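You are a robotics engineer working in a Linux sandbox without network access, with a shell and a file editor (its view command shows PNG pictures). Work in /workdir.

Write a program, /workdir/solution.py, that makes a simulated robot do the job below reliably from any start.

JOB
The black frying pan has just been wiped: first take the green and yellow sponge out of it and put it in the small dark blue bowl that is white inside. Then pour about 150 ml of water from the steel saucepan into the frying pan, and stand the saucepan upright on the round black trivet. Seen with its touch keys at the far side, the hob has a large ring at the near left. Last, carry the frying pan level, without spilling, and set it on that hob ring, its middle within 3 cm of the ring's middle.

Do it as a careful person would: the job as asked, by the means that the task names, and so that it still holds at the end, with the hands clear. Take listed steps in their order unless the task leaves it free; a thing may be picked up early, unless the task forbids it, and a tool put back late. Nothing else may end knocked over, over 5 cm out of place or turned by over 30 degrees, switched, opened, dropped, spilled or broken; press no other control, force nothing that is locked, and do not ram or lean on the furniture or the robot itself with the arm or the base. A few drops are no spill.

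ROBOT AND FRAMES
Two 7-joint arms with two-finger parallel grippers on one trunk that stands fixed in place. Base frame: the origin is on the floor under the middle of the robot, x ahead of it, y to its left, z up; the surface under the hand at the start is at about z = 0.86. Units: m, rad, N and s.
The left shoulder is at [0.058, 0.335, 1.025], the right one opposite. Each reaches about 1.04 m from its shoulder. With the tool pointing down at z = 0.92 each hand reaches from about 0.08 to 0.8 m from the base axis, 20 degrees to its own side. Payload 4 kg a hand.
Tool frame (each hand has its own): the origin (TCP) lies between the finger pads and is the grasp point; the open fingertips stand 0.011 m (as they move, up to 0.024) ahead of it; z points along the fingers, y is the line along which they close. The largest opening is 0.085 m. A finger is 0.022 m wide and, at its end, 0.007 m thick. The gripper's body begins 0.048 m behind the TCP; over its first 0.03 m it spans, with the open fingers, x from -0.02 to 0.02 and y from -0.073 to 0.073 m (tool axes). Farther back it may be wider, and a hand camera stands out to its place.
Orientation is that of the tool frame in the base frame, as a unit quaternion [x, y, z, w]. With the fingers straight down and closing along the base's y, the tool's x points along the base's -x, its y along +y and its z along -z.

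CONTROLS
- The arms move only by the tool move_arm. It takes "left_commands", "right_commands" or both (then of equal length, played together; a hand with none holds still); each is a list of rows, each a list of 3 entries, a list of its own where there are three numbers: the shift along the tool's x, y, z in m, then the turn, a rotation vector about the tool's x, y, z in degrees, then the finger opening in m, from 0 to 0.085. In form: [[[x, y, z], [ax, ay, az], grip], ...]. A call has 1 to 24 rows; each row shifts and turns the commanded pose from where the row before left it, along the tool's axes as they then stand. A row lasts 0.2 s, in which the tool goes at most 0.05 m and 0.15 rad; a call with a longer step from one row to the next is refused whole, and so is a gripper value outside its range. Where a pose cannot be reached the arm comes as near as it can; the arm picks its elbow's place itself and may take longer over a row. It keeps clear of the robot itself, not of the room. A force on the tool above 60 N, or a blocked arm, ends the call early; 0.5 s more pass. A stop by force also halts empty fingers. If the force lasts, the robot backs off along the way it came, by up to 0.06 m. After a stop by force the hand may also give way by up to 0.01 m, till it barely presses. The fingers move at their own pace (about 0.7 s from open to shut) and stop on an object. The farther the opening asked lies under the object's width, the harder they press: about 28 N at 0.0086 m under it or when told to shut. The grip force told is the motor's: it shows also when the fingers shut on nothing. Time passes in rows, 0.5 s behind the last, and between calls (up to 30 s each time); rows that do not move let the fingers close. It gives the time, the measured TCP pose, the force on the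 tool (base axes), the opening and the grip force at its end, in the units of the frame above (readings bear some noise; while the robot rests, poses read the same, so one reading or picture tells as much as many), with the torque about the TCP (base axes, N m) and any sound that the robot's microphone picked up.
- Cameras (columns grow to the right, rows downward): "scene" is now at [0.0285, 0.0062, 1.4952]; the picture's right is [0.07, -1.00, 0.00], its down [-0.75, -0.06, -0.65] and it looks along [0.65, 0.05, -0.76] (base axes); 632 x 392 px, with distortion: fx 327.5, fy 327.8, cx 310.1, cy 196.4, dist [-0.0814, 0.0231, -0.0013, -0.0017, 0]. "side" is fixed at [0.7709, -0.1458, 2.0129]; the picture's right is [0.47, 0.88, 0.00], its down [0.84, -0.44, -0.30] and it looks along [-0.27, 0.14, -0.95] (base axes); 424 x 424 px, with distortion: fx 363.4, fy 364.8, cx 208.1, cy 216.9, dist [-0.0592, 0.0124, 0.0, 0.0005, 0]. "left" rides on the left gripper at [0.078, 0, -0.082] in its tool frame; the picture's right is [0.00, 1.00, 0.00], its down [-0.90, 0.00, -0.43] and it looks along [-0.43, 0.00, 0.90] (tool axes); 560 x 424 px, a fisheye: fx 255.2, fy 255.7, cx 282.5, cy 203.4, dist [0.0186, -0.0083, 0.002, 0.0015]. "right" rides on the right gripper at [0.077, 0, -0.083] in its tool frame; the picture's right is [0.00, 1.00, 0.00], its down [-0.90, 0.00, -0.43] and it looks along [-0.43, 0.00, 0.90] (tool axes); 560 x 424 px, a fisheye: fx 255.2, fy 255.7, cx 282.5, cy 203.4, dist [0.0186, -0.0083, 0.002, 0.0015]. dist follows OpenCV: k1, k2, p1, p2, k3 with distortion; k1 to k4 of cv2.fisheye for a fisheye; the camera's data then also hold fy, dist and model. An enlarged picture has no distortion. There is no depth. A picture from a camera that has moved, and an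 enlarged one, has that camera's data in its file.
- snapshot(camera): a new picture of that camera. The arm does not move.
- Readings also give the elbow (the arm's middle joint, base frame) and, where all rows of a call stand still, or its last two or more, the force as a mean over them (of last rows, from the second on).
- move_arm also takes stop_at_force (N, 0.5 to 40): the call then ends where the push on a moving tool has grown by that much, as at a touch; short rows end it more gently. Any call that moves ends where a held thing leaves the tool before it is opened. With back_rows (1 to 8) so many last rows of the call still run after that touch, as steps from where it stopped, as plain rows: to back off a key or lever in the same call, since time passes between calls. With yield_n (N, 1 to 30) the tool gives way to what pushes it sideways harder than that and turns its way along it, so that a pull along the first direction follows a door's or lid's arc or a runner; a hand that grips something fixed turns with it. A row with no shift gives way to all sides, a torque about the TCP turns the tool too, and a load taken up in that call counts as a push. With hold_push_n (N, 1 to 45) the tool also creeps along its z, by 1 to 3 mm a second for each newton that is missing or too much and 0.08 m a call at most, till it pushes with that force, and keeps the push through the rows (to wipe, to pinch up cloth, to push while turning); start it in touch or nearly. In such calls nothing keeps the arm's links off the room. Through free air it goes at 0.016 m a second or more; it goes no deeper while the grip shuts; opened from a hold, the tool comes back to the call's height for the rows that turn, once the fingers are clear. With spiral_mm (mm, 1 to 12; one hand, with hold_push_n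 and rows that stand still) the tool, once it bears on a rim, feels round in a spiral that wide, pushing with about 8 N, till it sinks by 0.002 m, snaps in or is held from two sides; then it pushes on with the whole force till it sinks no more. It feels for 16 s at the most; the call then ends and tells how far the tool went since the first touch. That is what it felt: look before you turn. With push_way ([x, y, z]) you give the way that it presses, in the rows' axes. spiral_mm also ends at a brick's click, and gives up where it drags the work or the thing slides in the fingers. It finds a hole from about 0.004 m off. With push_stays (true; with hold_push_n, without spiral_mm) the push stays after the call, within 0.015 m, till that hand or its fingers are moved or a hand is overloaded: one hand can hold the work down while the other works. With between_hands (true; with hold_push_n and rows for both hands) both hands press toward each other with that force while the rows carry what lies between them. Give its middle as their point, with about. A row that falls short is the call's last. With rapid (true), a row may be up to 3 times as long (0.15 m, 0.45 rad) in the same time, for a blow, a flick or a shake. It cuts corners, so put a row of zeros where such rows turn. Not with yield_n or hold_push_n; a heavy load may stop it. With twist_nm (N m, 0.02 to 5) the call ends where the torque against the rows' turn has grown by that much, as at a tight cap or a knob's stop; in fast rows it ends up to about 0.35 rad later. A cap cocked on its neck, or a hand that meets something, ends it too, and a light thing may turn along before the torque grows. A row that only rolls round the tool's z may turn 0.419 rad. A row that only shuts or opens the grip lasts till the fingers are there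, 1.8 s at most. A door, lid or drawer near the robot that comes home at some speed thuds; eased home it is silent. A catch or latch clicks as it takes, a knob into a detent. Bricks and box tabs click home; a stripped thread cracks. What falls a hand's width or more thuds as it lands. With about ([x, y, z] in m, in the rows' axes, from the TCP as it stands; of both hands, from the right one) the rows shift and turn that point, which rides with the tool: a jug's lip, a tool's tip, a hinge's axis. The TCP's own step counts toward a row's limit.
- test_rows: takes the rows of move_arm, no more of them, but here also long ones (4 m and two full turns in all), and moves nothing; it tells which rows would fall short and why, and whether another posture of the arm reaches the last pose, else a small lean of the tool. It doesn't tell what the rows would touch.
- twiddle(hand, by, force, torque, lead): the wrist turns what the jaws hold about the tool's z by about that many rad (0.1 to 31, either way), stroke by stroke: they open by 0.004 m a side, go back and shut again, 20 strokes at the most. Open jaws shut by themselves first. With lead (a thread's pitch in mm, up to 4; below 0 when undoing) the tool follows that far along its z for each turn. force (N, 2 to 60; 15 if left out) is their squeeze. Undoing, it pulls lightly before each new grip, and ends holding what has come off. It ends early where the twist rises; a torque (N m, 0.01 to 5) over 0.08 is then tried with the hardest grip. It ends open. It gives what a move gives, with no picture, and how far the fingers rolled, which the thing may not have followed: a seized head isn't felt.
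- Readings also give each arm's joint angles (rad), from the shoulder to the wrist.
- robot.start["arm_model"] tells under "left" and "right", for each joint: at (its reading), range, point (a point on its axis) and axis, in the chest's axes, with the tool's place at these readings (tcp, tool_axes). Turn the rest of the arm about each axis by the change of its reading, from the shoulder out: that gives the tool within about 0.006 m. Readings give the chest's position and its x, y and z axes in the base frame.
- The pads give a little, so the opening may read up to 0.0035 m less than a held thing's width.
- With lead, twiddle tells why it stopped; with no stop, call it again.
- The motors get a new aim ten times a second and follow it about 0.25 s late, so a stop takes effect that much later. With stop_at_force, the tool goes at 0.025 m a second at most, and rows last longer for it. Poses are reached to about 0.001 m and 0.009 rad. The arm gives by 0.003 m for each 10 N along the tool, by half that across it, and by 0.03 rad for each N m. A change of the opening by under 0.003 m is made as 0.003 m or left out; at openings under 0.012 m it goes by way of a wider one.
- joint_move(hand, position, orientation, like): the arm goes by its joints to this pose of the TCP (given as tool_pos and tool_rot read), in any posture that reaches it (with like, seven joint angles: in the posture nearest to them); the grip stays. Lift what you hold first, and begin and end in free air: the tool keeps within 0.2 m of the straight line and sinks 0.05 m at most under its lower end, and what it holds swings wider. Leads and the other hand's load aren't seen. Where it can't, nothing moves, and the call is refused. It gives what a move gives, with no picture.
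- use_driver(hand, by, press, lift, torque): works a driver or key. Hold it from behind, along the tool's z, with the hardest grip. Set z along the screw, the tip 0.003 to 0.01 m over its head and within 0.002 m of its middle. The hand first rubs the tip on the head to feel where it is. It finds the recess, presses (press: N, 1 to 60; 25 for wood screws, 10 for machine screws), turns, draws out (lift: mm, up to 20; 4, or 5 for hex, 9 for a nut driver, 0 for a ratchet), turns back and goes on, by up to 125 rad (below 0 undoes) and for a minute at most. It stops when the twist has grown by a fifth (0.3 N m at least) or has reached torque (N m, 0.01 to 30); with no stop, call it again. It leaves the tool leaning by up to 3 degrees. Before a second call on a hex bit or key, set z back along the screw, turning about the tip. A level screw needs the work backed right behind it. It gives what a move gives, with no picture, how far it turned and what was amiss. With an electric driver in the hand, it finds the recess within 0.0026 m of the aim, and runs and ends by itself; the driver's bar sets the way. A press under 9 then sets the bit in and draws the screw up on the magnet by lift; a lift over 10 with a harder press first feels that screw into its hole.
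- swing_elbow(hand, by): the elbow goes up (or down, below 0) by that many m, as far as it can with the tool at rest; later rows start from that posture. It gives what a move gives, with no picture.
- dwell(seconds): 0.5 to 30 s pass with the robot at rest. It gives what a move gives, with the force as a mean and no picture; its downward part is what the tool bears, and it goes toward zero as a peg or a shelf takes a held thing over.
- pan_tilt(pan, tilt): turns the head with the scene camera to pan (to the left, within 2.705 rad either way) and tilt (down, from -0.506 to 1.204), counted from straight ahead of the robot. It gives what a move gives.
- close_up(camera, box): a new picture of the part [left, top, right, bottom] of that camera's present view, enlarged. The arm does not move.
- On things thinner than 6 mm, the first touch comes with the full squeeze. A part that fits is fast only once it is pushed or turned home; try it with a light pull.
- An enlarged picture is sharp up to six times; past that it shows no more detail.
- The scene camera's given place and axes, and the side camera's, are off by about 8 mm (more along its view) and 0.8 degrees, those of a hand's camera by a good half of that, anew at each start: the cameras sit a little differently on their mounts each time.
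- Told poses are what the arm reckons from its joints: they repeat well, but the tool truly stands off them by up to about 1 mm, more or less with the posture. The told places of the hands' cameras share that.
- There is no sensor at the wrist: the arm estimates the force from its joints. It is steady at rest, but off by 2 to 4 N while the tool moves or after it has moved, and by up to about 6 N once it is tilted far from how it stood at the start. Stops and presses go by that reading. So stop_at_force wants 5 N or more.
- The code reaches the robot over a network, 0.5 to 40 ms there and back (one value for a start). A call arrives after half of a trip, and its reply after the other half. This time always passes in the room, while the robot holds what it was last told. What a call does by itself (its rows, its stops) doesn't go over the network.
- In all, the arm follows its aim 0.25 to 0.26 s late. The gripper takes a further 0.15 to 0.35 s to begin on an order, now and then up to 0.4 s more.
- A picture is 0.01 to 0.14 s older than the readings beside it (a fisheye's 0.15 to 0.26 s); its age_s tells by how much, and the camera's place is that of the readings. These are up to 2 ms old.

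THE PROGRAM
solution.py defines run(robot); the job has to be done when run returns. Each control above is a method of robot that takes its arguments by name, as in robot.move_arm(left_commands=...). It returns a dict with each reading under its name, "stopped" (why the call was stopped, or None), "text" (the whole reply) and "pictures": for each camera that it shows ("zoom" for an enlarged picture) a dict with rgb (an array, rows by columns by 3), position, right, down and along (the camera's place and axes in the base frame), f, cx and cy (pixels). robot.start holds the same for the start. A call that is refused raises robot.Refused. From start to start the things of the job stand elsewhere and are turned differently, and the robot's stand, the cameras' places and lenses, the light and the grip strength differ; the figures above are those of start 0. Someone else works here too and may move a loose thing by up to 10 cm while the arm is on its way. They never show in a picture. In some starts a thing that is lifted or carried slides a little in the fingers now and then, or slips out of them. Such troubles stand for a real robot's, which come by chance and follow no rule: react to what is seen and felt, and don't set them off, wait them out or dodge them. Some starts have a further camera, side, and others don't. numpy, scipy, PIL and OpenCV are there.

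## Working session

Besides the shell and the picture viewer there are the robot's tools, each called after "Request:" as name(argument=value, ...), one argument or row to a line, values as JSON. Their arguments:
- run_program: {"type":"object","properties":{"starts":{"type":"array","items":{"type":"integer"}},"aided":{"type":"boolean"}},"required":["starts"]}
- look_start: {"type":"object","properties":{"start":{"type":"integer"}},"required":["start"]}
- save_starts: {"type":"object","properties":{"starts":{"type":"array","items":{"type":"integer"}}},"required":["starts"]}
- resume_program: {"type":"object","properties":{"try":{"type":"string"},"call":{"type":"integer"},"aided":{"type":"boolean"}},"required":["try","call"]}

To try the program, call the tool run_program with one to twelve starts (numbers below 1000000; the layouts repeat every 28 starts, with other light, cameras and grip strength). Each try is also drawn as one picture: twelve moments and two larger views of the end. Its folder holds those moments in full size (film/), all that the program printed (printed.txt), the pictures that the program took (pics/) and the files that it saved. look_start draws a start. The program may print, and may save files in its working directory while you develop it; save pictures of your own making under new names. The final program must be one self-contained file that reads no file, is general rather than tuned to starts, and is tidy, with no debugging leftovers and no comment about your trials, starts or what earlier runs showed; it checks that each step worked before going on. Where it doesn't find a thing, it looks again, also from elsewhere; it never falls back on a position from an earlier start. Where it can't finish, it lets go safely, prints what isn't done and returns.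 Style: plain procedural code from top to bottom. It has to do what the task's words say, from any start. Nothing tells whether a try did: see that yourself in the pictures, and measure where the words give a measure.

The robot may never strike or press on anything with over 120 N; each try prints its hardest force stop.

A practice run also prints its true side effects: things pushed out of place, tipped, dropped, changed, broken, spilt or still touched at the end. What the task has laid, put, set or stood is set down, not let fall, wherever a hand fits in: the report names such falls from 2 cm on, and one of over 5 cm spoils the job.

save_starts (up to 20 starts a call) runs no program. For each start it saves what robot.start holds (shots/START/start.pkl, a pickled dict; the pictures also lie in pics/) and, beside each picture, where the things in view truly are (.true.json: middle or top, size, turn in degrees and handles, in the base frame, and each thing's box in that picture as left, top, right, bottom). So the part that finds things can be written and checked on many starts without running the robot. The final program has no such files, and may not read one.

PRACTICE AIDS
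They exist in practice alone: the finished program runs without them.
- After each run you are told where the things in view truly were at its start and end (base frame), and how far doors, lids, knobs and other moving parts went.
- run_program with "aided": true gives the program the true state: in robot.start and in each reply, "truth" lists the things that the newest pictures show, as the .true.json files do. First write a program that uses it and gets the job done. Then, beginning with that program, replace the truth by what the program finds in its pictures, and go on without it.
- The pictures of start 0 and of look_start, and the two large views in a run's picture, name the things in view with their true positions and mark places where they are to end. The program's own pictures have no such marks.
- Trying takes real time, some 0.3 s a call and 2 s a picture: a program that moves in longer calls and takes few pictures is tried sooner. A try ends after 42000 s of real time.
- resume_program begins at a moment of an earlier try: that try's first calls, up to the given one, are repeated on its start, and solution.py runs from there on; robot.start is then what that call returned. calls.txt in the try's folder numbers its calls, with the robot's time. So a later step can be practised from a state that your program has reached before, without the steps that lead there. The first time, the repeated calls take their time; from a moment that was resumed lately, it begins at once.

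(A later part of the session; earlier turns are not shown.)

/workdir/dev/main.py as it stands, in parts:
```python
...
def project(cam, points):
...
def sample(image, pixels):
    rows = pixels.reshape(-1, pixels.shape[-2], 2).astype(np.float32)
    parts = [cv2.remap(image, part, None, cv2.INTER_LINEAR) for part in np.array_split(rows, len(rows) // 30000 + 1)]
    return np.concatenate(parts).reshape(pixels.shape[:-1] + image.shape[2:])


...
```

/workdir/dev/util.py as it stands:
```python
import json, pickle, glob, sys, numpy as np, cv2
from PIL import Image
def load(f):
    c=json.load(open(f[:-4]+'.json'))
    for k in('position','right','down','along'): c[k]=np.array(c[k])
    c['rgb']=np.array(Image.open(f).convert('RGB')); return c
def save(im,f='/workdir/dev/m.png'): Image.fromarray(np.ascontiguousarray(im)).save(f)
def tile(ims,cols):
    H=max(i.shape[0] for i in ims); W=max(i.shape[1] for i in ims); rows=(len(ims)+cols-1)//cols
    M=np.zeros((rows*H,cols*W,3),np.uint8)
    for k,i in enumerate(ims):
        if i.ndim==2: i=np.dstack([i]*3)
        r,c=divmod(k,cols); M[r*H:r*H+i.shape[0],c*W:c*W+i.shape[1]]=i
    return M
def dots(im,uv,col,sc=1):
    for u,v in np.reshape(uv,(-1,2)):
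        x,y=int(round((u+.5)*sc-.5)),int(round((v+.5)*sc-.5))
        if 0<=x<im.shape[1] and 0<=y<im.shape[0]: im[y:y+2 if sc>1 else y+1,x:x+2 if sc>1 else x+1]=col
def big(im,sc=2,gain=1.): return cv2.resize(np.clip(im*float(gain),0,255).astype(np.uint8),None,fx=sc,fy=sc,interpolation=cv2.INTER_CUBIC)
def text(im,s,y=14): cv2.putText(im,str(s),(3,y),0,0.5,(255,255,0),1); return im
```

```bash
cd /workdir; cat dev/p5_job.py
```

```text
# ---------------------------------------------------------------- looking

def spot_in(bot, cam, name, near, within, least, by_looks):
    """Find the named thing in the picture and note where it is and which way it faces; tells if it was seen."""
    if name == "sponge":
        found = sponge_in(cam, near, within)
        if found:
            bot.place[name], bot.facing[name] = found
        return found is not None
    others = [bot.place[other] for other in ("frying pan", "saucepan", "bowl") if other != name and other in bot.place]
    spots = [spot for score, spot in round_things(cam, name, near, within, by_looks)
             if score > least and (name in ("ring", "trivet") or all(apart(spot, other) > 0.12 for other in others))]
    if not spots:
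        return False
    # The hob has two large rings: with its keys at the far side, the one asked for is the nearer and farther left.
    bot.place[name] = max(spots, key=lambda spot: spot[1] - spot[0]) if name == "ring" else spots[0]
    return True


def note_handle(bot, cam, name):
    """Add this picture's evidence for the handle's direction to what is left of the earlier pictures'."""
    bot.evidence[name] = 0.5 * bot.evidence.get(name, 0) + handle_scores(cam, name, bot.place[name])
    bot.facing[name] = float(bot.evidence[name].argmax())


def views(bot):
    """Pictures of the whole counter, from one place after another."""
    park_both(bot)
    for pan in (-0.05, -0.45, 0.35):
        bot.now = bot.robot.pan_tilt(pan=pan, tilt=0.87)
        yield picture(bot, "scene")
    for hand, y in zip(HANDS, (0.15, -0.3)):
        pose = shift([0.62, y, 1.15]) @ turn("y", -35) @ turn("x", 180)
        swing_to(bot, hand, pose, joint_room(bot.arm[hand], [pose])[1])
        cam = picture(bot, hand)
        park(bot, hand)
        yield cam


def survey(bot, names):
    """Find these things anew, with both hands out of the way."""
    missing = list(names)
    near = {name: np.array([0.6, 0.0, FOOT.get(name, HOB + 0.006 + SPONGE_HEIGHT)]) for name in names}
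    for name in names:
        near[name][2] = bot.place.pop(name, near[name])[2]
    for cam in views(bot):
        for name in list(missing):
            if spot_in(bot, cam, name, near[name], 0.7, CLEARLY[name], True):
                missing.remove(name)
                if name in HANDLE:
                    bot.evidence.pop(name, None)
                    note_handle(bot, cam, name)
        if not missing:
            return
    raise RuntimeError("cannot find the " + " or the ".join(missing))


def look_again(bot, camera, name, with_handle=False):
    """Look for a thing around its last place; gives how far it is from there, or None if it isn't seen."""
    before, cam = bot.place[name], picture(bot, camera)
    if not spot_in(bot, cam, name, before, 0.14, PARTLY[name], camera == "scene"):
        return None
    if with_handle and name in HANDLE:
        note_handle(bot, cam, name)
    return apart(bot.place[name], before)


def look_down(bot, hand, name):
    """Bring the empty hand over a thing to see more exactly where it is."""
    arm = bot.arm[hand]
    pose = hovering(arm, shift(bot.place[name]) @ turn("x", 180))
    swing_to(bot, hand, pose, joint_room(arm, [pose])[1])
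    if look_again(bot, hand, name) is None:
        raise RuntimeError("the %s is not where it was" % name)


# ---------------------------------------------------------------- taking and putting down

def back_off(pose, distance):
    return pose @ shift([0, 0, -distance])


def holding(bot):
    hand = bot.load and bot.load.hand
    return hand and bot.now[hand + "_width"] > 0.001 and bot.now[hand + "_grasp_force"] > 1.5


def take(bot, name, route, choices, opening, shut):
    """Come over the thing, follow it if it has been moved, and close the fingers on it."""
    for _ in range(4):
        plan = choose(bot, route, choices)
        if plan is None:
            raise RuntimeError("the %s is out of reach" % name)
        hand, expected = plan.hand, plan.grasp
        park(bot, HANDS[1 - HANDS.index(hand)])
        swing_to(bot, hand, plan.path[0], plan.joints)
        if look_again(bot, hand, name, with_handle=True) is None:
            raise RuntimeError("the %s is not where it was" % name)
        plan = choose(bot, route, [plan.choice], from_here=True)
        if plan is None or separation(plan.grasp, expected)[0] > 0.05 or separation(plan.grasp, expected)[1] > 25:
            continue
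        bot.grip[hand] = opening
        move(bot, hand, back_off(plan.grasp, plan.gap))
        moved = look_again(bot, hand, name)
        if moved is not None and moved < 0.015:
            break
        move(bot, hand, plan.path[0])
    else:
        raise RuntimeError("the %s does not stay in one place" % name)
    if feel_to(bot, hand, plan.grasp, 12) and separation(bot.aim[hand], plan.grasp)[0] > 0.008:
        raise RuntimeError("the fingers met something above the %s" % name)
    set_grip(bot, hand, shut)
    bot.load = SimpleNamespace(hand=hand, name=name, hold=plan.hold, first_hold=plan.hold, opening=opening,
                               trail=[plan.grasp @ np.linalg.inv(plan.hold)])
    if not holding(bot):
        raise RuntimeError("the fingers missed the %s" % name)
    return plan


def carry(bot, goal, speed=0.08):
    """Move the load to its goal pose and check that it is still held."""
    load = bot.load
    load.trail.append(goal)
    move(bot, load.hand, goal, speed, load.hold)
    if not holding(bot):
        raise RuntimeError("the %s slipped out" % load.name)


def check_hold(bot, wait=0.5):
    """See how the vessel hangs in the fingers, so that later moves allow for sag and sliding; gives its water."""
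    load, aim = bot.load, bot.aim[bot.load.hand]
    for seconds in (wait, 2, 2):
        bot.now = bot.robot.dwell(seconds=seconds)
        cam, tool = picture(bot, load.hand), tool_pose(bot, load.hand)
        pose, score, ml = fit_held(cam, tool, load.name, aim @ np.linalg.inv(load.hold))
        if score > HELD_CLEARLY[load.name]:
            break
    else:
        raise RuntimeError("cannot make out the %s in the fingers" % load.name)
    hold = np.linalg.solve(pose, aim)
    distance, angle = separation(hold, load.hold)
    if distance > 0.005 or angle > 1.5:
        load.hold = hold
    distance, angle = separation(hold, load.first_hold)
    if distance > 0.018 or angle > 20:
        raise RuntimeError("the %s has slid too far in the fingers" % load.name)
    return ml


def release(bot):
    """Open the fingers and draw them back."""
    hand, opening = bot.load.hand, bot.load.opening
    bot.load = None
    set_grip(bot, hand, opening)
    move(bot, hand, pulled_in(bot.arm[hand], back_off(bot.aim[hand], 0.06)), 0.06)
    move(bot, hand, hovering(bot.arm[hand], bot.aim[hand]))


def set_down(bot, goal):
    """Lower the vessel onto its goal until it is borne, let go, and see where it stands."""
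    hand, name = bot.load.hand, bot.load.name
    if not feel_to(bot, hand, shift(-0.012 * UP) @ goal @ bot.load.hold, 10):
        raise RuntimeError("nothing bears the %s" % name)
    if bot.aim[hand][2, 3] > (goal @ bot.load.hold)[2, 3] + 0.015:
        raise RuntimeError("something is in the way of the %s" % name)
    release(bot)
    bot.place[name] = goal[:3, 3]
    if look_again(bot, hand, name, with_handle=True) is None:
        raise RuntimeError("the %s does not stand where it was put" % name)


def take_back(bot):
    """Carry the load back the way it came."""
    if holding(bot):
        for pose in bot.load.trail[-2:0:-1]:
            move(bot, bot.load.hand, pose, 0.06, bot.load.hold)


def lower_load(bot):
    """Lower the load, upright, until something bears it."""
    if holding(bot):
        hand, rest = bot.load.hand, bot.load.trail[0] @ bot.load.hold
        rest[:2, 3] = bot.aim[hand][:2, 3]
        if apart(bot.aim[hand][:3, 3], (bot.load.trail[0] @ bot.load.hold)[:3, 3]) > 0.05:
            rest[:3, :3] = bot.aim[hand][:3, :3]
        feel_to(bot, hand, shift(-0.012 * UP) @ rest, 10)


def free_hands(bot):
    if bot.load:
        release(bot)
    for hand in HANDS:
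        if bot.aim[hand][2, 3] < 1.0:
            move(bot, hand, pulled_in(bot.arm[hand], back_off(bot.aim[hand], 0.06)), 0.06)


def attempt(bot, what, action):
    """Do the action; if it goes wrong, say why and give False."""
    try:
        action(bot)
    except (RuntimeError, bot.robot.Refused) as trouble:
        print("While %s: %s." % (what, trouble))
        return False
    return True


# ---------------------------------------------------------------- the sponge

def sponge_route(bot, hand, side, pick_lean, drop_lean, swing):
    """Take the sponge across its width and put it into the bowl end first, as it is too long to lie flat there."""
    arm, bowl = bot.arm[hand], bot.place["bowl"]
    facing = bot.facing["sponge"] + 180 * round((side - bot.facing["sponge"]) / 180)
    sponge = shift(bot.place["sponge"]) @ turn("z", facing)
    hold = shift([0.015, 0, -0.009]) @ turn("y", -pick_lean) @ turn("x", 180)
    grasp = sponge @ hold
    way = azimuth(bowl - arm.shoulder) + swing
    drop = shift(bowl + 0.012 * heading(way) + 0.075 * UP) @ turn("z", way) @ turn("y", -drop_lean) @ turn("x", 180)
    stand_off = shift(bowl - 0.15 * heading(way) + 0.18 * UP) @ turn("z", way) @ turn("y", -32) @ turn("x", 180)
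    stand_off = pulled_in(arm, stand_off)
    above = shift(0.07 * UP - 0.01 * heading(way)) @ drop
    path = [hovering(arm, grasp), back_off(grasp, 0.045), grasp, pulled_in(arm, shift(0.11 * UP) @ grasp),
            stand_off, above, drop]
    cost = abs(pick_lean) / 40 + abs(drop_lean - pick_lean - 55) / 30 + abs(swing) / 60
    cost += crowding(bot, [grasp, between(stand_off, above, 0.5), drop], ["saucepan"])
    cost += crowding(bot, [drop], ["frying pan"])
    return SimpleNamespace(hand=hand, path=path, cost=cost, grasp=grasp, hold=hold, gap=0.045)


def sponge_is_in_bowl(bot, camera):
    cam, rim = picture(bot, camera), bot.place["bowl"] + EDGES["bowl"][0][1] * UP
    mask = np.logical_or(*sponge_colours(cam)).astype(np.float32)
    return sample(mask, project(cam, rim + disc(0.04, 0))).mean() > 0.4


def sponge_to_bowl(bot):
    survey(bot, ["frying pan", "saucepan", "bowl", "sponge"])
    in_pan = apart(bot.place["sponge"], bot.place["frying pan"]) < 0.1
    bot.place["sponge"][2] = (HOB + 0.006 if in_pan else COUNTER) + SPONGE_HEIGHT
    facing = bot.facing["sponge"]
    choices = list(product(HANDS, (facing, facing + 180), (0, -12, 12), (35, 45, 55, 65), (0, -25, 25)))
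    plan = take(bot, "sponge", sponge_route, choices, 0.085, 0.048)
    hand, bot.load.hold, bot.load.trail, bot.load.opening = plan.hand, np.eye(4), [plan.grasp], 0.072
    carry(bot, back_off(plan.grasp, 0.04))
    carry(bot, plan.path[3])
    for _ in range(3):
        carry(bot, plan.path[4], 0.12)
        if look_again(bot, hand, "bowl") is None:
            raise RuntimeError("the bowl is not where it was")
        plan = sponge_route(bot, *plan.choice)
        carry(bot, plan.path[5])
        # From here the sponge hides the bowl, unless that has been moved.
        if (look_again(bot, hand, "bowl") or 0) < 0.015:
            break
    else:
        raise RuntimeError("the bowl does not stay in one place")
    feel_to(bot, hand, plan.path[6], 8)
    release(bot)
    look_again(bot, hand, "bowl")
    if not sponge_is_in_bowl(bot, hand):
        raise RuntimeError("the sponge did not stay in the bowl")


# ---------------------------------------------------------------- the saucepan

def pinch(radius, height, side, lean, slant):
    """The tool's pose on a vessel's wall, in the vessel's frame, whose x points at the grip."""
    return shift([radius, 0, height]) @ turn("y", slant) @ turn("x", lean) @ turn("z", 90 * side) @ turn("x", 180)


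def tilted(pan, way, tilt, along=0.04, height=None):
    """The saucepan tilted away from its grip, its heel so far along from the frying pan's middle."""
    height = max(0.887, 0.935 - 0.062 * np.tan(np.radians(tilt))) if height is None else height
    heel = np.r_[pan[:2], height] + along * heading(way)
    return shift(heel) @ turn("z", way) @ turn("y", -tilt) @ shift([0.0855, 0, 0])


def way_in(pan, way):
    """The saucepan's poses from beside the frying pan to half tilted above it."""
    return [tilted(pan, way, 0, -0.315, 0.897), tilted(pan, way, 0, -0.315, 0.927), tilted(pan, way, 25, -0.07, 0.927)]


def saucepan_route(bot, offset, side, lean, swing):
    """Pinch the rim near the handle, where the weight turns the saucepan least, and pour over the far side."""
    arm, pan = bot.arm["right"], bot.place["frying pan"]
    pot = shift(bot.place["saucepan"]) @ turn("z", bot.facing["saucepan"] + offset)
    hold = pinch(0.0845, 0.068, side, lean, 0)
    way = azimuth(pan - arm.shoulder) + swing
    loaded = [pot, shift(0.037 * UP) @ pot, *way_in(pan, way), tilted(pan, way, 38), tilted(pan, way, 64)]
    grasp = pot @ hold
    cost = (abs(offset) - 35) / 25 + abs(lean) / 30 + abs(swing) / 80 + crowding(bot, [grasp], ["frying pan", "bowl"])
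    return SimpleNamespace(hand="right", path=[hovering(arm, grasp), back_off(grasp, 0.05)] + [p @ hold for p in loaded],
                           cost=cost, grasp=grasp, hold=hold, gap=0.05, way=way)


def trivet_route(bot, handle, offset):
    goal = shift(np.r_[bot.place["trivet"][:2], TRIVET_TOP]) @ turn("z", handle + offset)
    path = [bot.aim["right"], shift(0.02 * UP) @ goal @ bot.load.hold, hovering(bot.arm["right"], goal @ bot.load.hold)]
    return SimpleNamespace(hand="right", path=path, cost=abs(handle + 25) / 60, goal=goal)


def pour(bot, way):
    """Tilt the saucepan slowly over the frying pan until it holds POUR_ML less than it did."""
    for _ in range(3):
        beside, raised, half = way_in(bot.place["frying pan"], way)
        carry(bot, beside)
        carry(bot, raised)
        moved = look_again(bot, "right", "frying pan")
        if moved is None:
            raise RuntimeError("the frying pan is not where it was")
        if moved < 0.04:
            break
    else:
        raise RuntimeError("the frying pan does not stay in one place")
    pan, kept = bot.place["frying pan"], len(bot.load.trail)
    check_hold(bot)
    half = way_in(pan, way)[2]
    carry(bot, half, 0.06)
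    rest = brim_tilt(check_hold(bot, 2)) - 7
    carry(bot, tilted(pan, way, rest), 0.04)
    left = check_hold(bot, 4)
    if bot.keep_ml is None:
        bot.keep_ml = left - POUR_ML
    tilt = brim_tilt(left) - 3
    carry(bot, tilted(pan, way, tilt), 0.005)
    while left > bot.keep_ml + 4 and tilt < brim_tilt(bot.keep_ml) + 6:
        tilt += np.clip(0.8 * (brim_tilt(bot.keep_ml) - brim_tilt(left)), 0.3, 3.0)
        bot.load.trail.pop()
        carry(bot, tilted(pan, way, tilt), POUR_SPEED)
        left = check_hold(bot, 2.5)
    carry(bot, tilted(pan, way, rest), 0.015)
    poured = bot.keep_ml + POUR_ML - check_hold(bot, 3)
    print("Poured %.0f ml." % poured)
    bot.poured = poured > POUR_ML - 20
    del bot.load.trail[kept:]
    carry(bot, half, 0.06)
    carry(bot, raised, 0.06)
    carry(bot, beside, 0.06)
    del bot.load.trail[kept - 1:]


def pour_and_stand(bot):
    survey(bot, ["frying pan", "saucepan", "trivet"])
    look_down(bot, "right", "trivet")
    choices = list(product((-35, 35, -48, 48, -62, 62), (1, -1), (0, -12, 12), (0, -20, 20)))
    plan = take(bot, "saucepan", saucepan_route, choices, 0.04, 0.0)
    carry(bot, shift(0.037 * UP) @ bot.load.trail[0], 0.03)
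    check_hold(bot)
    if not bot.poured:
        pour(bot, plan.way)
    for _ in range(3):
        place = choose(bot, trivet_route, product(range(-100, 81, 15), plan.choice[:1]), from_here=True)
        if place is None:
            raise RuntimeError("the trivet is out of reach")
        carry(bot, shift(0.02 * UP) @ place.goal)
        # From here the saucepan hides the trivet, unless that has been moved.
        picture(bot, "scene")
        if (look_again(bot, "right", "trivet") or 0) < 0.025:
            break
    else:
        raise RuntimeError("the trivet does not stay in one place")
    check_hold(bot)
    set_down(bot, place.goal)
    if apart(bot.place["saucepan"], bot.place["trivet"]) > 0.03:
        raise RuntimeError("the saucepan is off the trivet's middle")
    if not bot.poured:
        raise RuntimeError("too little was poured")


# ---------------------------------------------------------------- the frying pan

def pan_route(bot, offset, side, spin):
    """Pinch the slanting wall near the handle and keep the pan level."""
    arm, facing = bot.arm["left"], bot.facing["frying pan"] + offset
    pan, goal = shift(bot.place["frying pan"]) @ turn("z", facing), shift(bot.pan_goal) @ turn("z", facing + spin)
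    hold = pinch(0.113, 0.033, side, 0, 32)
    grasp, lift = pan @ hold, shift(0.02 * UP)
    path = [hovering(arm, back_off(grasp, 0.1)), back_off(grasp, 0.045), grasp, lift @ grasp, lift @ goal @ hold,
            hovering(arm, back_off(goal @ hold, 0.06))]
    cost = (abs(offset) - 35) / 25 + abs(spin) / 40 + crowding(bot, [grasp], ["saucepan", "bowl"])
    return SimpleNamespace(hand="left", path=path, cost=cost, grasp=grasp, hold=hold, gap=0.045, goal=goal)


def carry_pan(bot, place):
    bot.pan_goal = place
    plan = take(bot, "frying pan", pan_route, list(product((35, -35, 50, -50), (1, -1), (0, -30, 30))), 0.035, 0.0)
    start = bot.load.trail[0]
    for part in (0, 0.5, 1):
        carry(bot, shift(0.02 * UP) @ between(start, plan.goal, part), 0.05)
        check_hold(bot)
    carry(bot, shift(0.015 * UP) @ plan.goal, 0.05)
    set_down(bot, plan.goal)


def pan_to_ring(bot):
    if "ring" in bot.place:
        survey(bot, ["frying pan"])
    else:
        survey(bot, ["frying pan", "ring"])
        look_down(bot, "left", "ring")
    carry_pan(bot, bot.place["ring"])
    if apart(bot.place["frying pan"], bot.place["ring"]) > 0.016:
        raise RuntimeError("the frying pan is off the ring's middle")


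# ---------------------------------------------------------------- the job

def run(robot):
    bot = SimpleNamespace(robot=robot, now=robot.start, place={}, facing={}, evidence={}, load=None,
                          keep_ml=None, poured=False, pan_goal=None, grip=dict.fromkeys(HANDS, 0.085),
                          arm={hand: arm_model(robot.start, hand) for hand in HANDS})
    bot.aim = {hand: tool_pose(bot, hand) for hand in HANDS}
    steps = [("putting the sponge in the bowl", sponge_to_bowl),
             ("pouring the water and standing the saucepan on the trivet", pour_and_stand),
             ("setting the frying pan on the ring", pan_to_ring)]
    tries = 0
    while steps and tries < 5:
        if attempt(bot, *steps[0]):
            steps, tries = steps[1:], 0
        else:
            tries += 1
            for action in (take_back, lower_load, free_hands):
                attempt(bot, "letting go", action)
    attempt(bot, "clearing the hands", park_both)
    print("Not done: %s." % "; ".join(what for what, _ in steps) if steps else "The job is done.")
```

```bash
cd /workdir; for d in 008 009 010 011 012; do echo == $d; ls -la runs/${d}_start0 | tail -n +4 | awk '{print $5,$9}' | tr '\n' ';'; echo; done; ls -la runs/016_start29; cat dev/pics.py; cat runs/016_start29/log.txt | cut -c1-170
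```

```text
== 008
2804 calls.txt;1569671 film.png;18601 printed.txt;8160 solution.py;
== 009
924 calls.txt;1566642 film.png;2349 printed.txt;7920 solution.py;
== 010
1541 calls.txt;1542764 film.png;3314 printed.txt;7942 solution.py;
== 011
1595 calls.txt;1494393 film.png;2437 printed.txt;6879 solution.py;
== 012
1470 calls.txt;1181740 film.png;392 printed.txt;7218 solution.py;
total 29856
drwxr-xr-x  2 agent agent     4096 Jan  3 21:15 .
drwxr-xr-x 25 agent agent     4096 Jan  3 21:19 ..
-rw-r--r--  1 agent agent     2830 Jan  1  1970 calls.txt
-rw-r--r--  1 agent agent  1636657 Jan  1  1970 film.png
-rw-r--r--  1 agent agent 28859050 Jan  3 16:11 log.pkl
-rw-r--r--  1 agent agent     6297 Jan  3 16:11 log.txt
-rw-r--r--  1 agent agent      122 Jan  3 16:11 printed.txt
-rw-r--r--  1 agent agent    46824 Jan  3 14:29 solution.py
import sys,pickle; sys.path.insert(0,'/workdir/dev')
from util import *
# pics.py cols scale run:i,j,k ...
ims=[]
for a in sys.argv[3:]:
    run,idx=a.split(':'); L=pickle.load(open(glob.glob(f'/workdir/runs/{run}/log.pkl')[0],'rb'))
    for i in map(int,idx.split(',')):
        rgb=L[i]['cam']['rgb']
        if rgb.ndim==1: rgb=cv2.imdecode(rgb,1)
        ims.append(text(big(rgb,float(sys.argv[2]),1.2),f'{run} #{i}'))
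save(tile(ims,int(sys.argv[1])))
  #0 scene frying pan [('0.80', [10, 11]), ('0.50', [-189, 310])] 
     handle 70.0 70.0
  #0 scene saucepan [('0.86', [-146, 431]), ('0.69', [11, 12])] 
     handle 19.0 18.0
  #0 scene bowl [('0.90', [5, 13]), ('0.44', [-350, 115])] 
  #0 scene sponge (array([ 4., 11.]), 90)
  plan sponge_route (('left', 270.0, 12, 65, 0), 0.37, [0.3, 0.7, -0.0, 0.9, -0.2, 1.5, 1.2]) 0.2s
  #1 left sponge (array([ 7., -3.]), 90)
  plan sponge_route (('left', 270.0, 12, 65, 0), 0.37, [0.4, 0.7, -0.0, 0.8, -0.2, 1.5, 1.2]) 0.0s
  #2 left sponge (array([ 7., -1.]), 90)
  feel t 29.6 False left 0.7 mm [0.6, 0.1, 0.5] None
  grip 0.048 0.05 6.2 [0.321, 0.778, -0.086, 1.215, -0.155, 1.073, 1.265]
  #3 left bowl [('0.56', [4, 9]), ('0.20', [-41, 23])] 
  #4 left bowl [('0.35', [18, 20]), ('0.33', [68, -3])] 
  feel t 47.1 False left 2.2 mm [3.0, -3.4, -0.2] None
  grip 0.072 0.072 0.0 [0.4, 1.236, 0.075, 0.644, -0.316, 0.134, 0.253]
  #5 left bowl [('0.71', [10, 7]), ('0.27', [34, -21])] 
  #7 scene frying pan [('0.80', [10, 11]), ('0.50', [-188, 310])] 
     handle 70.0 70.0
  #7 scene saucepan [('0.68', [10, 12]), ('0.54', [-146, 431])] 
     handle 19.0 18.0
  #7 scene trivet [('0.60', [-1, 13]), ('0.27', [299, -122])] 
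  #8 right trivet [('0.53', [3, -3]), ('0.34', [4, 20])] 
  plan saucepan_route ((35, -1, -12, 20), 0.65, [0.2, 0.8, 0.0, 0.6, 0.1, 1.6, -0.7]) 0.3s
  #9 right saucepan [('0.47', [0, -5]), ('0.23', [-105, 80])] 
     handle 19.0 18.0
  plan saucepan_route ((35, -1, -12, 20), 0.65, [0.1, 0.8, 0.0, 0.6, 0.1, 1.6, -0.7]) 0.0s
  #10 right saucepan [('0.39', [1, -6]), ('0.22', [5, -52])] 
  feel t 76.0 False left 0.4 mm [2.2, 0.2, -0.1] None
  grip 0.0 0.004 23.0 [0.148, 0.897, 0.056, 0.853, 0.119, 1.258, -0.778]
  #11 t 81 held saucepan score 0.44 change 7.4 mm 0.3 deg z 71 tilt 0.3 true 3 foot 0.886 w 0.004 fz -14.3 ml 482 brim 39.4
  #12 right frying pan [('0.59', [-2, -3]), ('0.20', [49, 42])] 
  #13 t 93 held saucepan score 0.42 change 2.9 mm 1.7 deg z 68 tilt 1.7 true 3 foot 0.922 w 0.004 fz -10.6 ml 462 brim 40.2
  #14 t 104 held saucepan score 0.45 change 1.0 mm 0.4 deg z 67 tilt 25.3 true 26 foot 0.912 w 0.004 fz -12.1 ml 455 brim 40.5
  #15 t 116 held saucepan score 0.56 change 0.6 mm 0.5 deg z 67 tilt 33.7 true 34 foot 0.874 w 0.004 fz -10.8 ml 458 brim 40.4
  #16 t 143 held saucepan score 0.55 change 2.0 mm 0.6 deg z 67 tilt 40.9 true 41 foot 0.863 w 0.004 fz -10.2 ml 455 brim 40.5
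  #17 t 168 held saucepan score 0.49 change 3.3 mm 0.4 deg z 67 tilt 43.8 true 44 foot 0.862 w 0.004 fz -8.8 ml 406 brim 42.8
  #18 t 191 held saucepan score 0.48 change 4.8 mm 0.7 deg z 66 tilt 47.1 true 47 foot 0.86 w 0.004 fz -9.3 ml 351 brim 45.6
  #19 t 208 held saucepan score 0.48 change 6.7 mm 0.7 deg z 66 tilt 49.1 true 49 foot 0.858 w 0.004 fz -10.0 ml 311 brim 47.8
  #20 t 218 held saucepan score 0.51 change 2.1 mm 0.5 deg z 65 tilt 34.0 true 34 foot 0.872 w 0.004 fz -8.4 ml 306 brim 48.1
Poured 152 ml.
  plan trivet_route ((-25, 35), 0.0, [0.7, 0.6, 0.0, 1.3, 0.2, 1.2, -1.3]) 0.0s
  #22 right trivet [('0.33', [-24, -7]), ('0.23', [174, 21])] 
  plan trivet_route ((-25, 35), 0.0, [0.5, 0.3, 0.0, 1.7, 0.2, 1.2, -2.0]) 0.0s
  #24 right trivet [('0.29', [-47, -23]), ('0.20', [134, 19])] 
  #25 t 239 held saucepan score 0.57 change 4.1 mm 0.9 deg z 67 tilt 0.9 true 0 foot 0.892 w 0.004 fz -9.8 ml 308 brim 48.0
  feel t 241.9 True left 15.3 mm [1.5, 0.3, -10.7] stopped in row 6 (right hand): the force on the tool changed by as much as was asked; the commanded pose now lies on th
  grip 0.04 0.04 0.0 [0.731, 0.304, 0.216, 1.864, 0.134, 1.1, -1.979]
  #26 right saucepan [('0.56', [-3, -3]), ('0.19', [-55, -9])] 
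     handle 20.0 -23.0
  #27 scene frying pan [('0.73', [13, 12]), ('0.45', [-190, 308])] 
     handle 71.0 70.0
  #27 scene ring [('0.87', [7, 12]), ('0.05', [202, -285])] 
  #28 left ring [('0.90', [4, 6]), ('0.21', [-40, 8])] 
  plan pan_route ((35, -1, 0), 0.0, [-0.2, 0.4, -0.0, 1.5, -0.6, 1.3, 0.1]) 0.0s
  #29 left frying pan [('0.53', [2, 9]), ('0.13', [32, -6])] 
     handle 70.0 70.0
  plan pan_route ((35, -1, 0), 0.0, [-0.2, 0.4, -0.0, 1.5, -0.6, 1.3, 0.1]) 0.0s
  #30 left frying pan [('0.52', [1, 8]), ('0.17', [47, -116])] 
  feel t 268.5 False left 0.8 mm [1.4, 0.4, -0.6] None
  grip 0.0 0.0036 22.2 [-0.11, 0.59, -0.101, 1.721, -0.684, 0.813, 0.239]
  #31 t 273 held frying pan score 0.69 change 9.1 mm 0.6 deg z 34 tilt 0.6 true 0 foot 0.884 w 0.0036 fz -6.2 ml 16 brim 79.5
  #32 t 282 held frying pan score 0.74 change 21.1 mm 0.3 deg z 57 tilt 0.3 true 0 foot 0.866 w 0.002 fz -0.1 ml 57 brim 71.5
While setting the frying pan on the ring: the frying pan has slid too far in the fingers.
  feel t 289.9 True left 12.4 mm [2.7, 0.1, -4.2] stopped in row 8 (left hand): the force on the tool changed by as much as was asked; the commanded pose now lies on the 
  grip 0.035 0.0348 0.1 [-0.136, 0.536, -0.12, 1.744, -0.675, 0.834, 0.232]
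  #33 scene frying pan [('0.72', [10, 12]), ('0.44', [-189, 311])] 
     handle 78.0 78.0
  plan pan_route ((35, -1, 0), 0.0, [-0.2, 0.3, -0.0, 1.6, -0.6, 1.1, -0.0]) 0.0s
  #34 left frying pan [('0.54', [-1, 9]), ('0.15', [33, 7])] 
     handle 78.0 78.0
  plan pan_route ((35, -1, 0), 0.0, [-0.2, 0.3, -0.0, 1.6, -0.6, 1.1, -0.0]) 0.0s
  #35 left frying pan [('0.55', [0, 9]), ('0.17', [45, -122])] 
  feel t 310.6 False left 1.1 mm [1.2, 0.0, 0.0] None
  grip 0.0 0.0036 23.0 [-0.112, 0.527, -0.129, 1.85, -0.742, 0.679, 0.173]
  #36 t 315 held frying pan score 0.77 change 7.3 mm 1.5 deg z 38 tilt 1.5 true 1 foot 0.881 w 0.004 fz -6.0 ml 26 brim 77.1
  #37 t 324 held frying pan score 0.78 change 2.0 mm 0.6 deg z 37 tilt 0.6 true 1 foot 0.886 w 0.004 fz -4.6 ml 0 brim 80.0
  #38 t 333 held frying pan score 0.77 change 2.2 mm 0.3 deg z 37 tilt 0.3 true 1 foot 0.886 w 0.004 fz -5.2 ml 60 brim 71.0
  feel t 338.2 True left 8.2 mm [2.1, -0.5, -3.7] stopped in row 6 (left hand): the force on the tool changed by as much as was asked; the commanded pose now lies on the 
  grip 0.035 0.0348 0.0 [-0.829, 0.417, 0.082, 2.037, -0.583, 1.051, 0.899]
  #39 left frying pan [('0.67', [0, 9]), ('0.16', [-1, 30])] 
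     handle 79.0 79.0
The job is done.
```

```bash
cd /workdir; cat dev/e8.py; echo ------; cat dev/e7.py; echo; echo -----; cat runs/012_start0/printed.txt | cut -c1-200 | head -40; cat runs/012_start0/calls.txt | cut -c1-120 | tail -40
```

```text
RATE=0.2; Z=0.885; OFF=0.04
def lin(robot,hand,f,grip,n):
    p0,R0=S[hand]; rows=[]
    for i in range(1,n+1):
        p,R=f(i/n); rows.append([(R0.T@(p-p0)).tolist(),Rot.from_matrix(R0.T@R).as_rotvec(degrees=True).tolist(),grip]); p0,R0=p,R
    S[hand]=(p0,R0); rd=robot.move_arm(**{hand+'_commands':rows}); return rd
def run(robot):
    S['rd']=robot.start
    for h in('left','right'): S[h]=pose(robot.start,h)
    spot=np.array([0.46,0.06,0])
    G=(np.array([0.082,0,0.068]),frame([0,0,-1],[1,0,0]))
    def tool(c,Ro): return c+Ro@G[0],Ro@G[1]
    HEEL=np.array([-0.082,0,0]); phi=-15
    def pour(th,z=Z):
        Ro=Rz(phi)@Ry(-th); heel=spot+OFF*U(phi)+[0,0,z]
        return tool(heel-Ro@HEEL,Ro)
    cam=robot.snapshot(camera='scene')['pictures']['scene']
    line(robot,'right',*pour(41),0.0,16)
    th=41
    while th<49:
        rd=lin(robot,'right',lambda s:pour(th+s),0.0,int(5/RATE)-2); th+=1
        print(th,rd['time_s'],rd['right_wrist_force'])
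        zoom(robot,'scene',cam,spot+[0,0,0.92],85)
    robot.dwell(seconds=6)
    zoom(robot,'scene',cam,spot+[0,0,0.92],85)
------
def run(robot):
    S['rd']=robot.start
    for h in('left','right'): S[h]=pose(robot.start,h)
    spot=np.array([0.46,0.06,0])
    R=frame([0,-0.64,-0.77],[1,0,0])
    jm(robot,'left',[0.43,0.3,1.08],R)
    line(robot,'left',[0.43,0.25,0.965],R,0.085,10)
    G=(np.array([0.082,0,0.068]),frame([0,0,-1],[1,0,0]))
    def tool(c,Ro): return c+Ro@G[0],Ro@G[1]
    HEEL=np.array([-0.082,0,0]); phi=-15
    def pour(th,z):
        Ro=Rz(phi)@Ry(-th); heel=spot+(0.04-0.11*max(0,1-th/30))*U(phi)+[0,0,z]
        return tool(heel-Ro@HEEL,Ro)
    cam=robot.snapshot(camera='left')['pictures']['left']
    th=38
    while th<51:
        glide(robot,'right',lambda s:pour(th+s,0.885),0.0,2); th+=1
        if th>=42: zoom(robot,'left',cam,spot+[0,0,0.91],130)

-----
right 114.4 None [0.5749 0.029  1.0434] err [-0.0002 -0.0002 -0.0005] [0.12 0.34 0.19] [-0.3, 0.4, -13.3] 0.004 [0.899, 0.56, -0.014, 1.342, 0.764, 1.061, 0.075]
42 119.5 [-1.3, -2.4, -11.1]
43 124.7 [-0.2, -0.4, -13.2]
44 129.8 [-0.5, -0.3, -11.6]
45 135.0 [-0.2, -0.2, -11.0]
46 140.1 [-0.6, -0.2, -10.5]
47 145.3 [0.6, -0.2, -10.9]
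48 150.4 [-0.9, 0.0, -12.6]
49 155.6 [-1.0, -0.1, -10.4]
38 70.3 s move_arm
39 72.8 s move_arm
40 79.6 s joint_move
41 79.6 s snapshot
42 82.6 s move_arm
43 84.7 s move_arm
44 84.7 s snapshot
45 84.8 s close_up
46 84.8 s snapshot
47 84.8 s close_up
48 90.1 s move_arm
49 96.2 s move_arm
50 99.7 s dwell
51 99.7 s snapshot
52 99.7 s close_up
53 99.7 s snapshot
54 99.8 s close_up
55 104.5 s move_arm
56 108.1 s move_arm
57 110.7 s dwell
58 110.7 s snapshot
59 114.4 s move_arm
60 119.5 s move_arm
61 119.5 s close_up
62 124.7 s move_arm
63 124.7 s close_up
64 129.8 s move_arm
65 129.8 s close_up
66 135.0 s move_arm
67 135.0 s close_up
68 140.1 s move_arm
69 140.1 s close_up
70 145.3 s move_arm
71 145.3 s close_up
72 150.4 s move_arm
73 150.4 s close_up
74 155.6 s move_arm
75 155.6 s close_up
76 162.1 s dwell
77 162.1 s close_up
```

```bash
cd /workdir; python3 dev/pics.py 2 1.6 016_start29:17,19,21,27; tail -n 22 runs/010_start0/solution.py; cat runs/010_start0/calls.txt | tail -32 | tr '\n' ';'
```

```text
    line(robot,'right',g,R,0.04,12)
    line(robot,'right',g,R,0.0,5)
    def pics(tag):
        print('PICS',tag)
        rd=robot.snapshot(camera='right')
        robot.close_up(camera='right',box=[270,40,560,260])
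        rd=robot.snapshot(camera='scene'); st(rd,'saucepan')
        p,R=S['right']; zoom(robot,'scene',rd['pictures']['scene'],p-0.082*R[:,1],50)
    pics('standing')
    line(robot,'right',g+[0,0,0.08],R,0.0,20)
    HEEL=np.array([-0.082,0,0]); phi=-15
    def pour(th,z):
        Ro=Rz(phi)@Ry(-th); heel=spot+(0.04-0.11*max(0,1-th/30))*U(phi)+[0,0,z]
        return tool(heel-Ro@HEEL,Ro)
    line(robot,'right',*pour(0,0.94),0.0,24); robot.dwell(seconds=3); pics('up')
    glide(robot,'right',lambda s:pour(30*s,0.94),0.0,20)
    glide(robot,'right',lambda s:pour(30+8*s,0.94-0.055*s),0.0,12); robot.dwell(seconds=2); pics('38')
    glide(robot,'right',lambda s:pour(38+12*s,0.885),0.0,24); robot.dwell(seconds=2); pics('50')
    robot.dwell(seconds=4)
    glide(robot,'right',lambda s:pour(50-12*s,0.885),0.0,10); robot.dwell(seconds=2); pics('38b')
    glide(robot,'right',lambda s:pour(38-8*s,0.885+0.055*s),0.0,12)
    glide(robot,'right',lambda s:pour(30-30*s,0.94),0.0,20); robot.dwell(seconds=3); pics('up b')
50 99.7 s dwell;51 99.7 s snapshot;52 99.7 s close_up;53 99.7 s snapshot;54 99.8 s close_up;55 104.5 s move_arm;56 108.1 s move_arm;57 110.7 s dwell;58 110.7 s snapshot;59 110.7 s close_up;60 110.7 s snapshot;61 110.8 s close_up;62 116.1 s move_arm;63 118.6 s dwell;64 118.6 s snapshot;65 118.6 s close_up;66 118.7 s snapshot;67 118.7 s close_up;68 123.2 s dwell;69 125.7 s move_arm;70 128.2 s dwell;71 128.3 s snapshot;72 128.3 s close_up;73 128.3 s snapshot;74 128.3 s close_up;75 131.3 s move_arm;76 135.8 s move_arm;77 139.3 s dwell;78 139.3 s snapshot;79 139.3 s close_up;80 139.4 s snapshot;81 139.4 s close_up;
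```

View /workdir/dev/m.png

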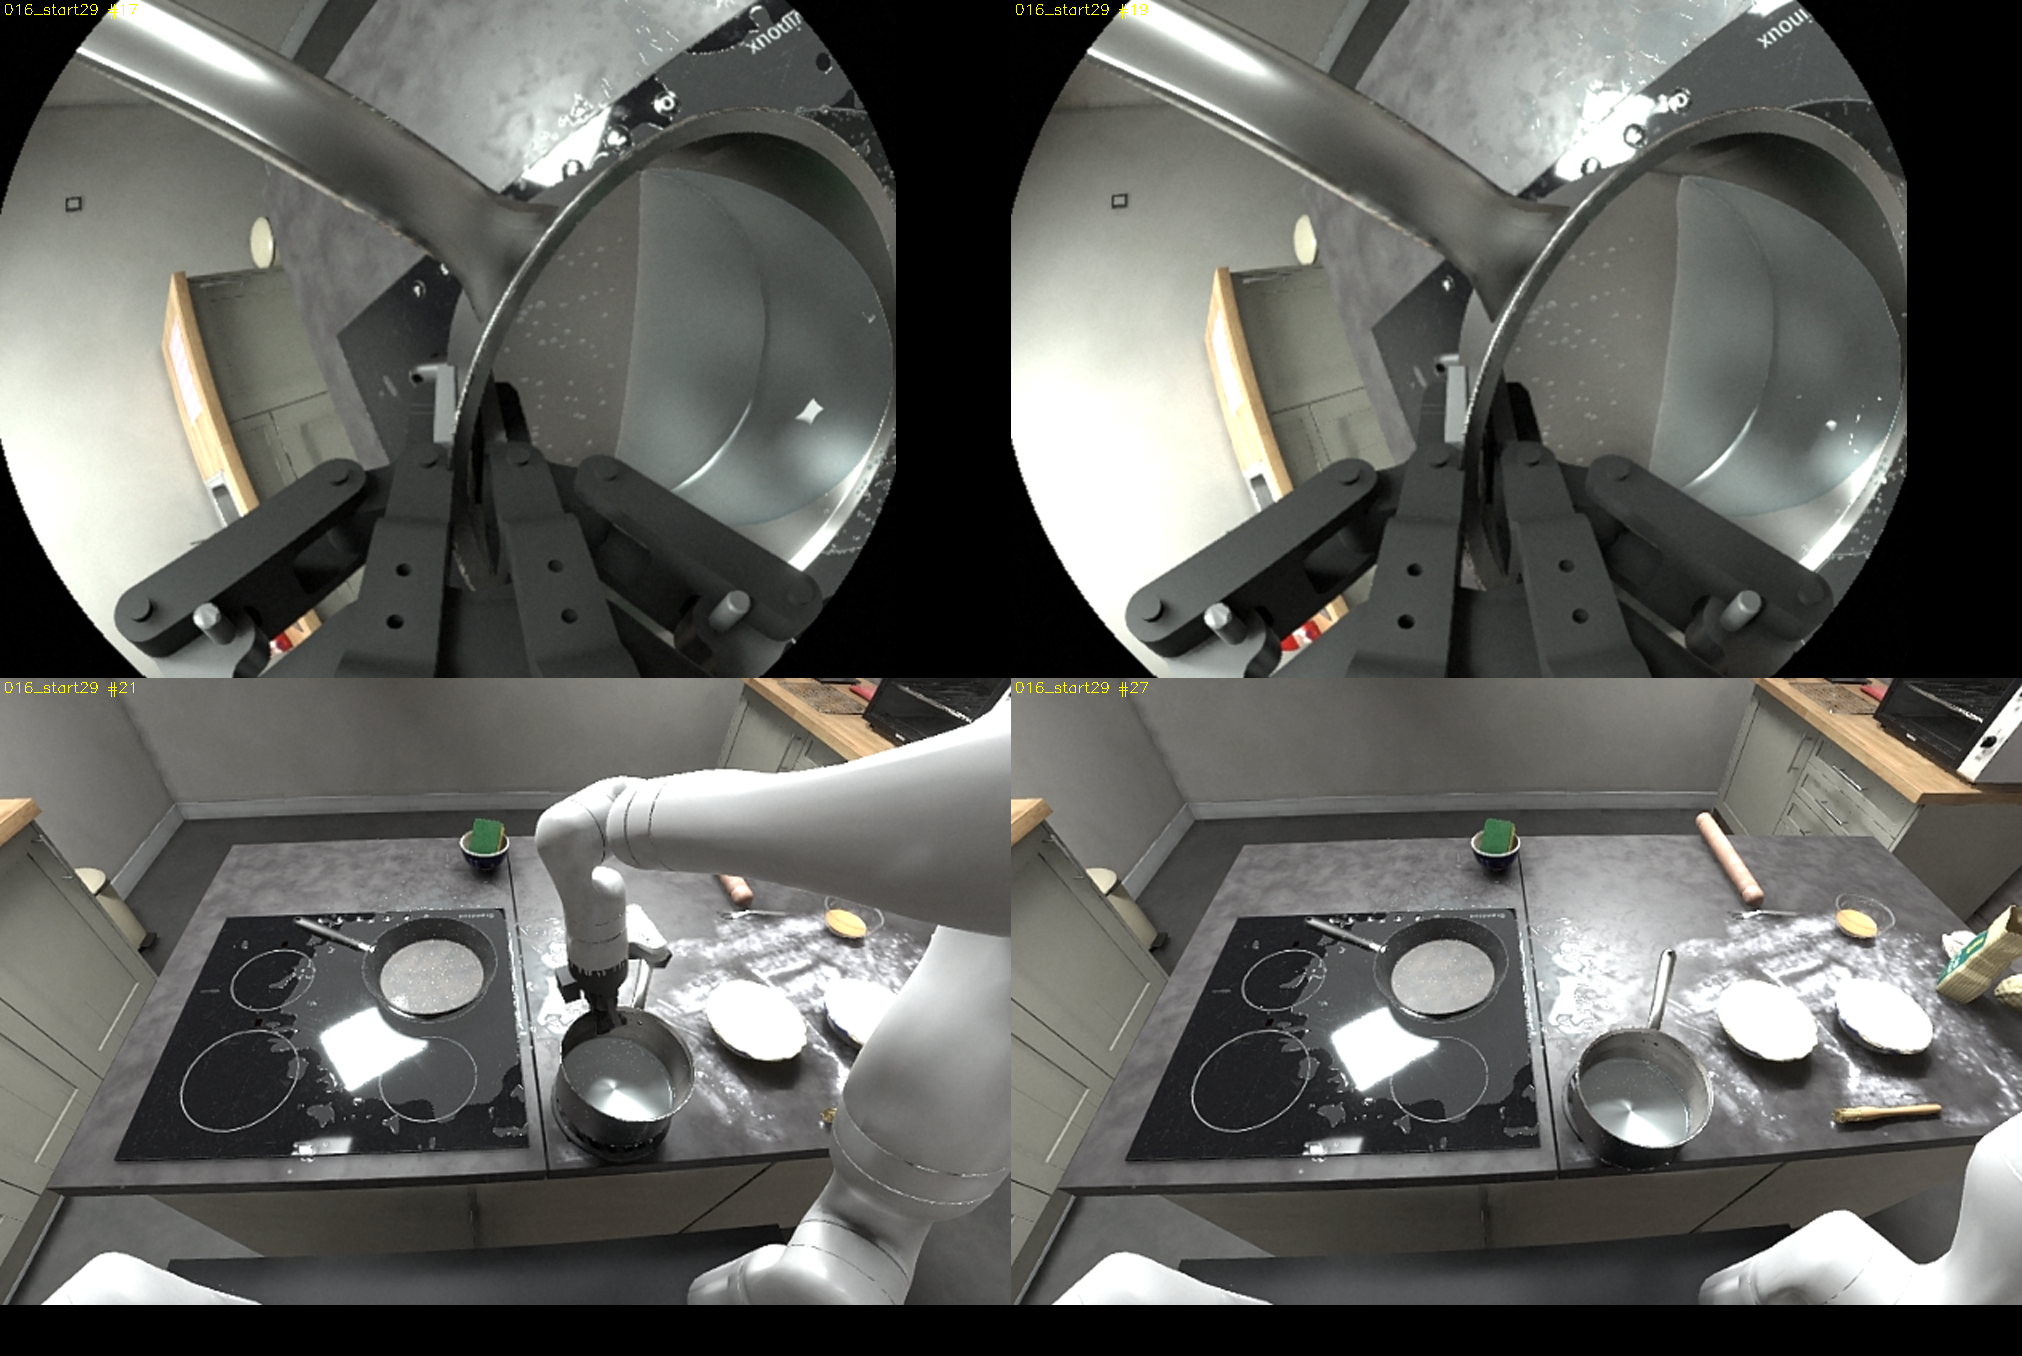

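View /workdir/runs/012_start0/film.png

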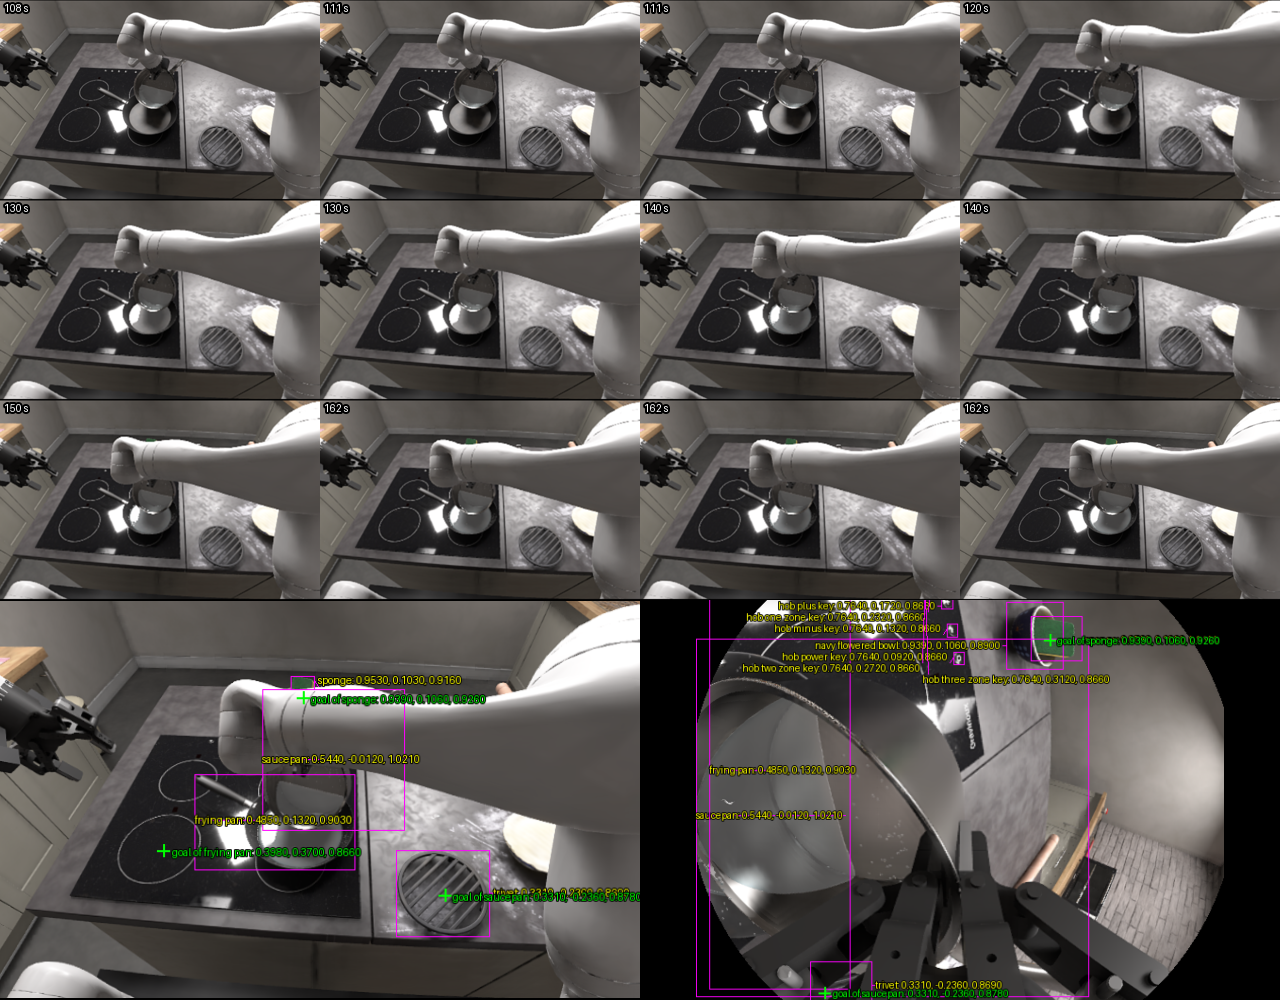

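```bash
cd /workdir; cat dev/util.py; cat > dev/t12.py <<'E'
import sys,pickle; sys.path.insert(0,'/workdir/dev')
from util import *
import main as M
ims=[]
for run,idx in (('016_start29',[7,27]),('016_start32',None)):
    L=pickle.load(open(f'/workdir/runs/{run}/log.pkl','rb'))
    sc=[i for i,e in enumerate(L) if e['camera']=='scene']; print(run,sc,[round(L[i]['now']['time_s']) for i in sc])
    if idx is None: idx=[sc[2],sc[4]]
    for i in idx:
        cam=L[i]['cam']
        xs=np.arange(1.1,0.2,-0.001); ys=np.arange(0.5,-0.45,-0.001)
        g=np.stack([xs[:,None]+0*ys,0*xs[:,None]+ys,np.full((len(xs),len(ys)),0.866)],-1)
        im=M.sample(cam['rgb'],M.project(cam,g))
        im=(255*(im/255.)**0.6).astype(np.uint8)
        ims.append(text(im,f'{run} {i}'))
save(tile(ims,2))
E
python3 dev/t12.py
```

```text
import json, pickle, glob, sys, numpy as np, cv2
from PIL import Image
def load(f):
    c=json.load(open(f[:-4]+'.json'))
    for k in('position','right','down','along'): c[k]=np.array(c[k])
    c['rgb']=np.array(Image.open(f).convert('RGB')); return c
def save(im,f='/workdir/dev/m.png'): Image.fromarray(np.ascontiguousarray(im)).save(f)
def tile(ims,cols):
    H=max(i.shape[0] for i in ims); W=max(i.shape[1] for i in ims); rows=(len(ims)+cols-1)//cols
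    M=np.zeros((rows*H,cols*W,3),np.uint8)
    for k,i in enumerate(ims):
        if i.ndim==2: i=np.dstack([i]*3)
        r,c=divmod(k,cols); M[r*H:r*H+i.shape[0],c*W:c*W+i.shape[1]]=i
    return M
def dots(im,uv,col,sc=1):
    for u,v in np.reshape(uv,(-1,2)):
        x,y=int(round((u+.5)*sc-.5)),int(round((v+.5)*sc-.5))
        if 0<=x<im.shape[1] and 0<=y<im.shape[0]: im[y:y+2 if sc>1 else y+1,x:x+2 if sc>1 else x+1]=col
def big(im,sc=2,gain=1.): return cv2.resize(np.clip(im*float(gain),0,255).astype(np.uint8),None,fx=sc,fy=sc,interpolation=cv2.INTER_CUBIC)
def text(im,s,y=14): cv2.putText(im,str(s),(3,y),0,0.5,(255,255,0),1); return im
016_start29 [0, 7, 21, 23, 27, 33] [17, 59, 236, 238, 256, 300]
016_start32 [0, 7, 12, 17, 29, 39] [17, 59, 104, 146, 318, 403]
```

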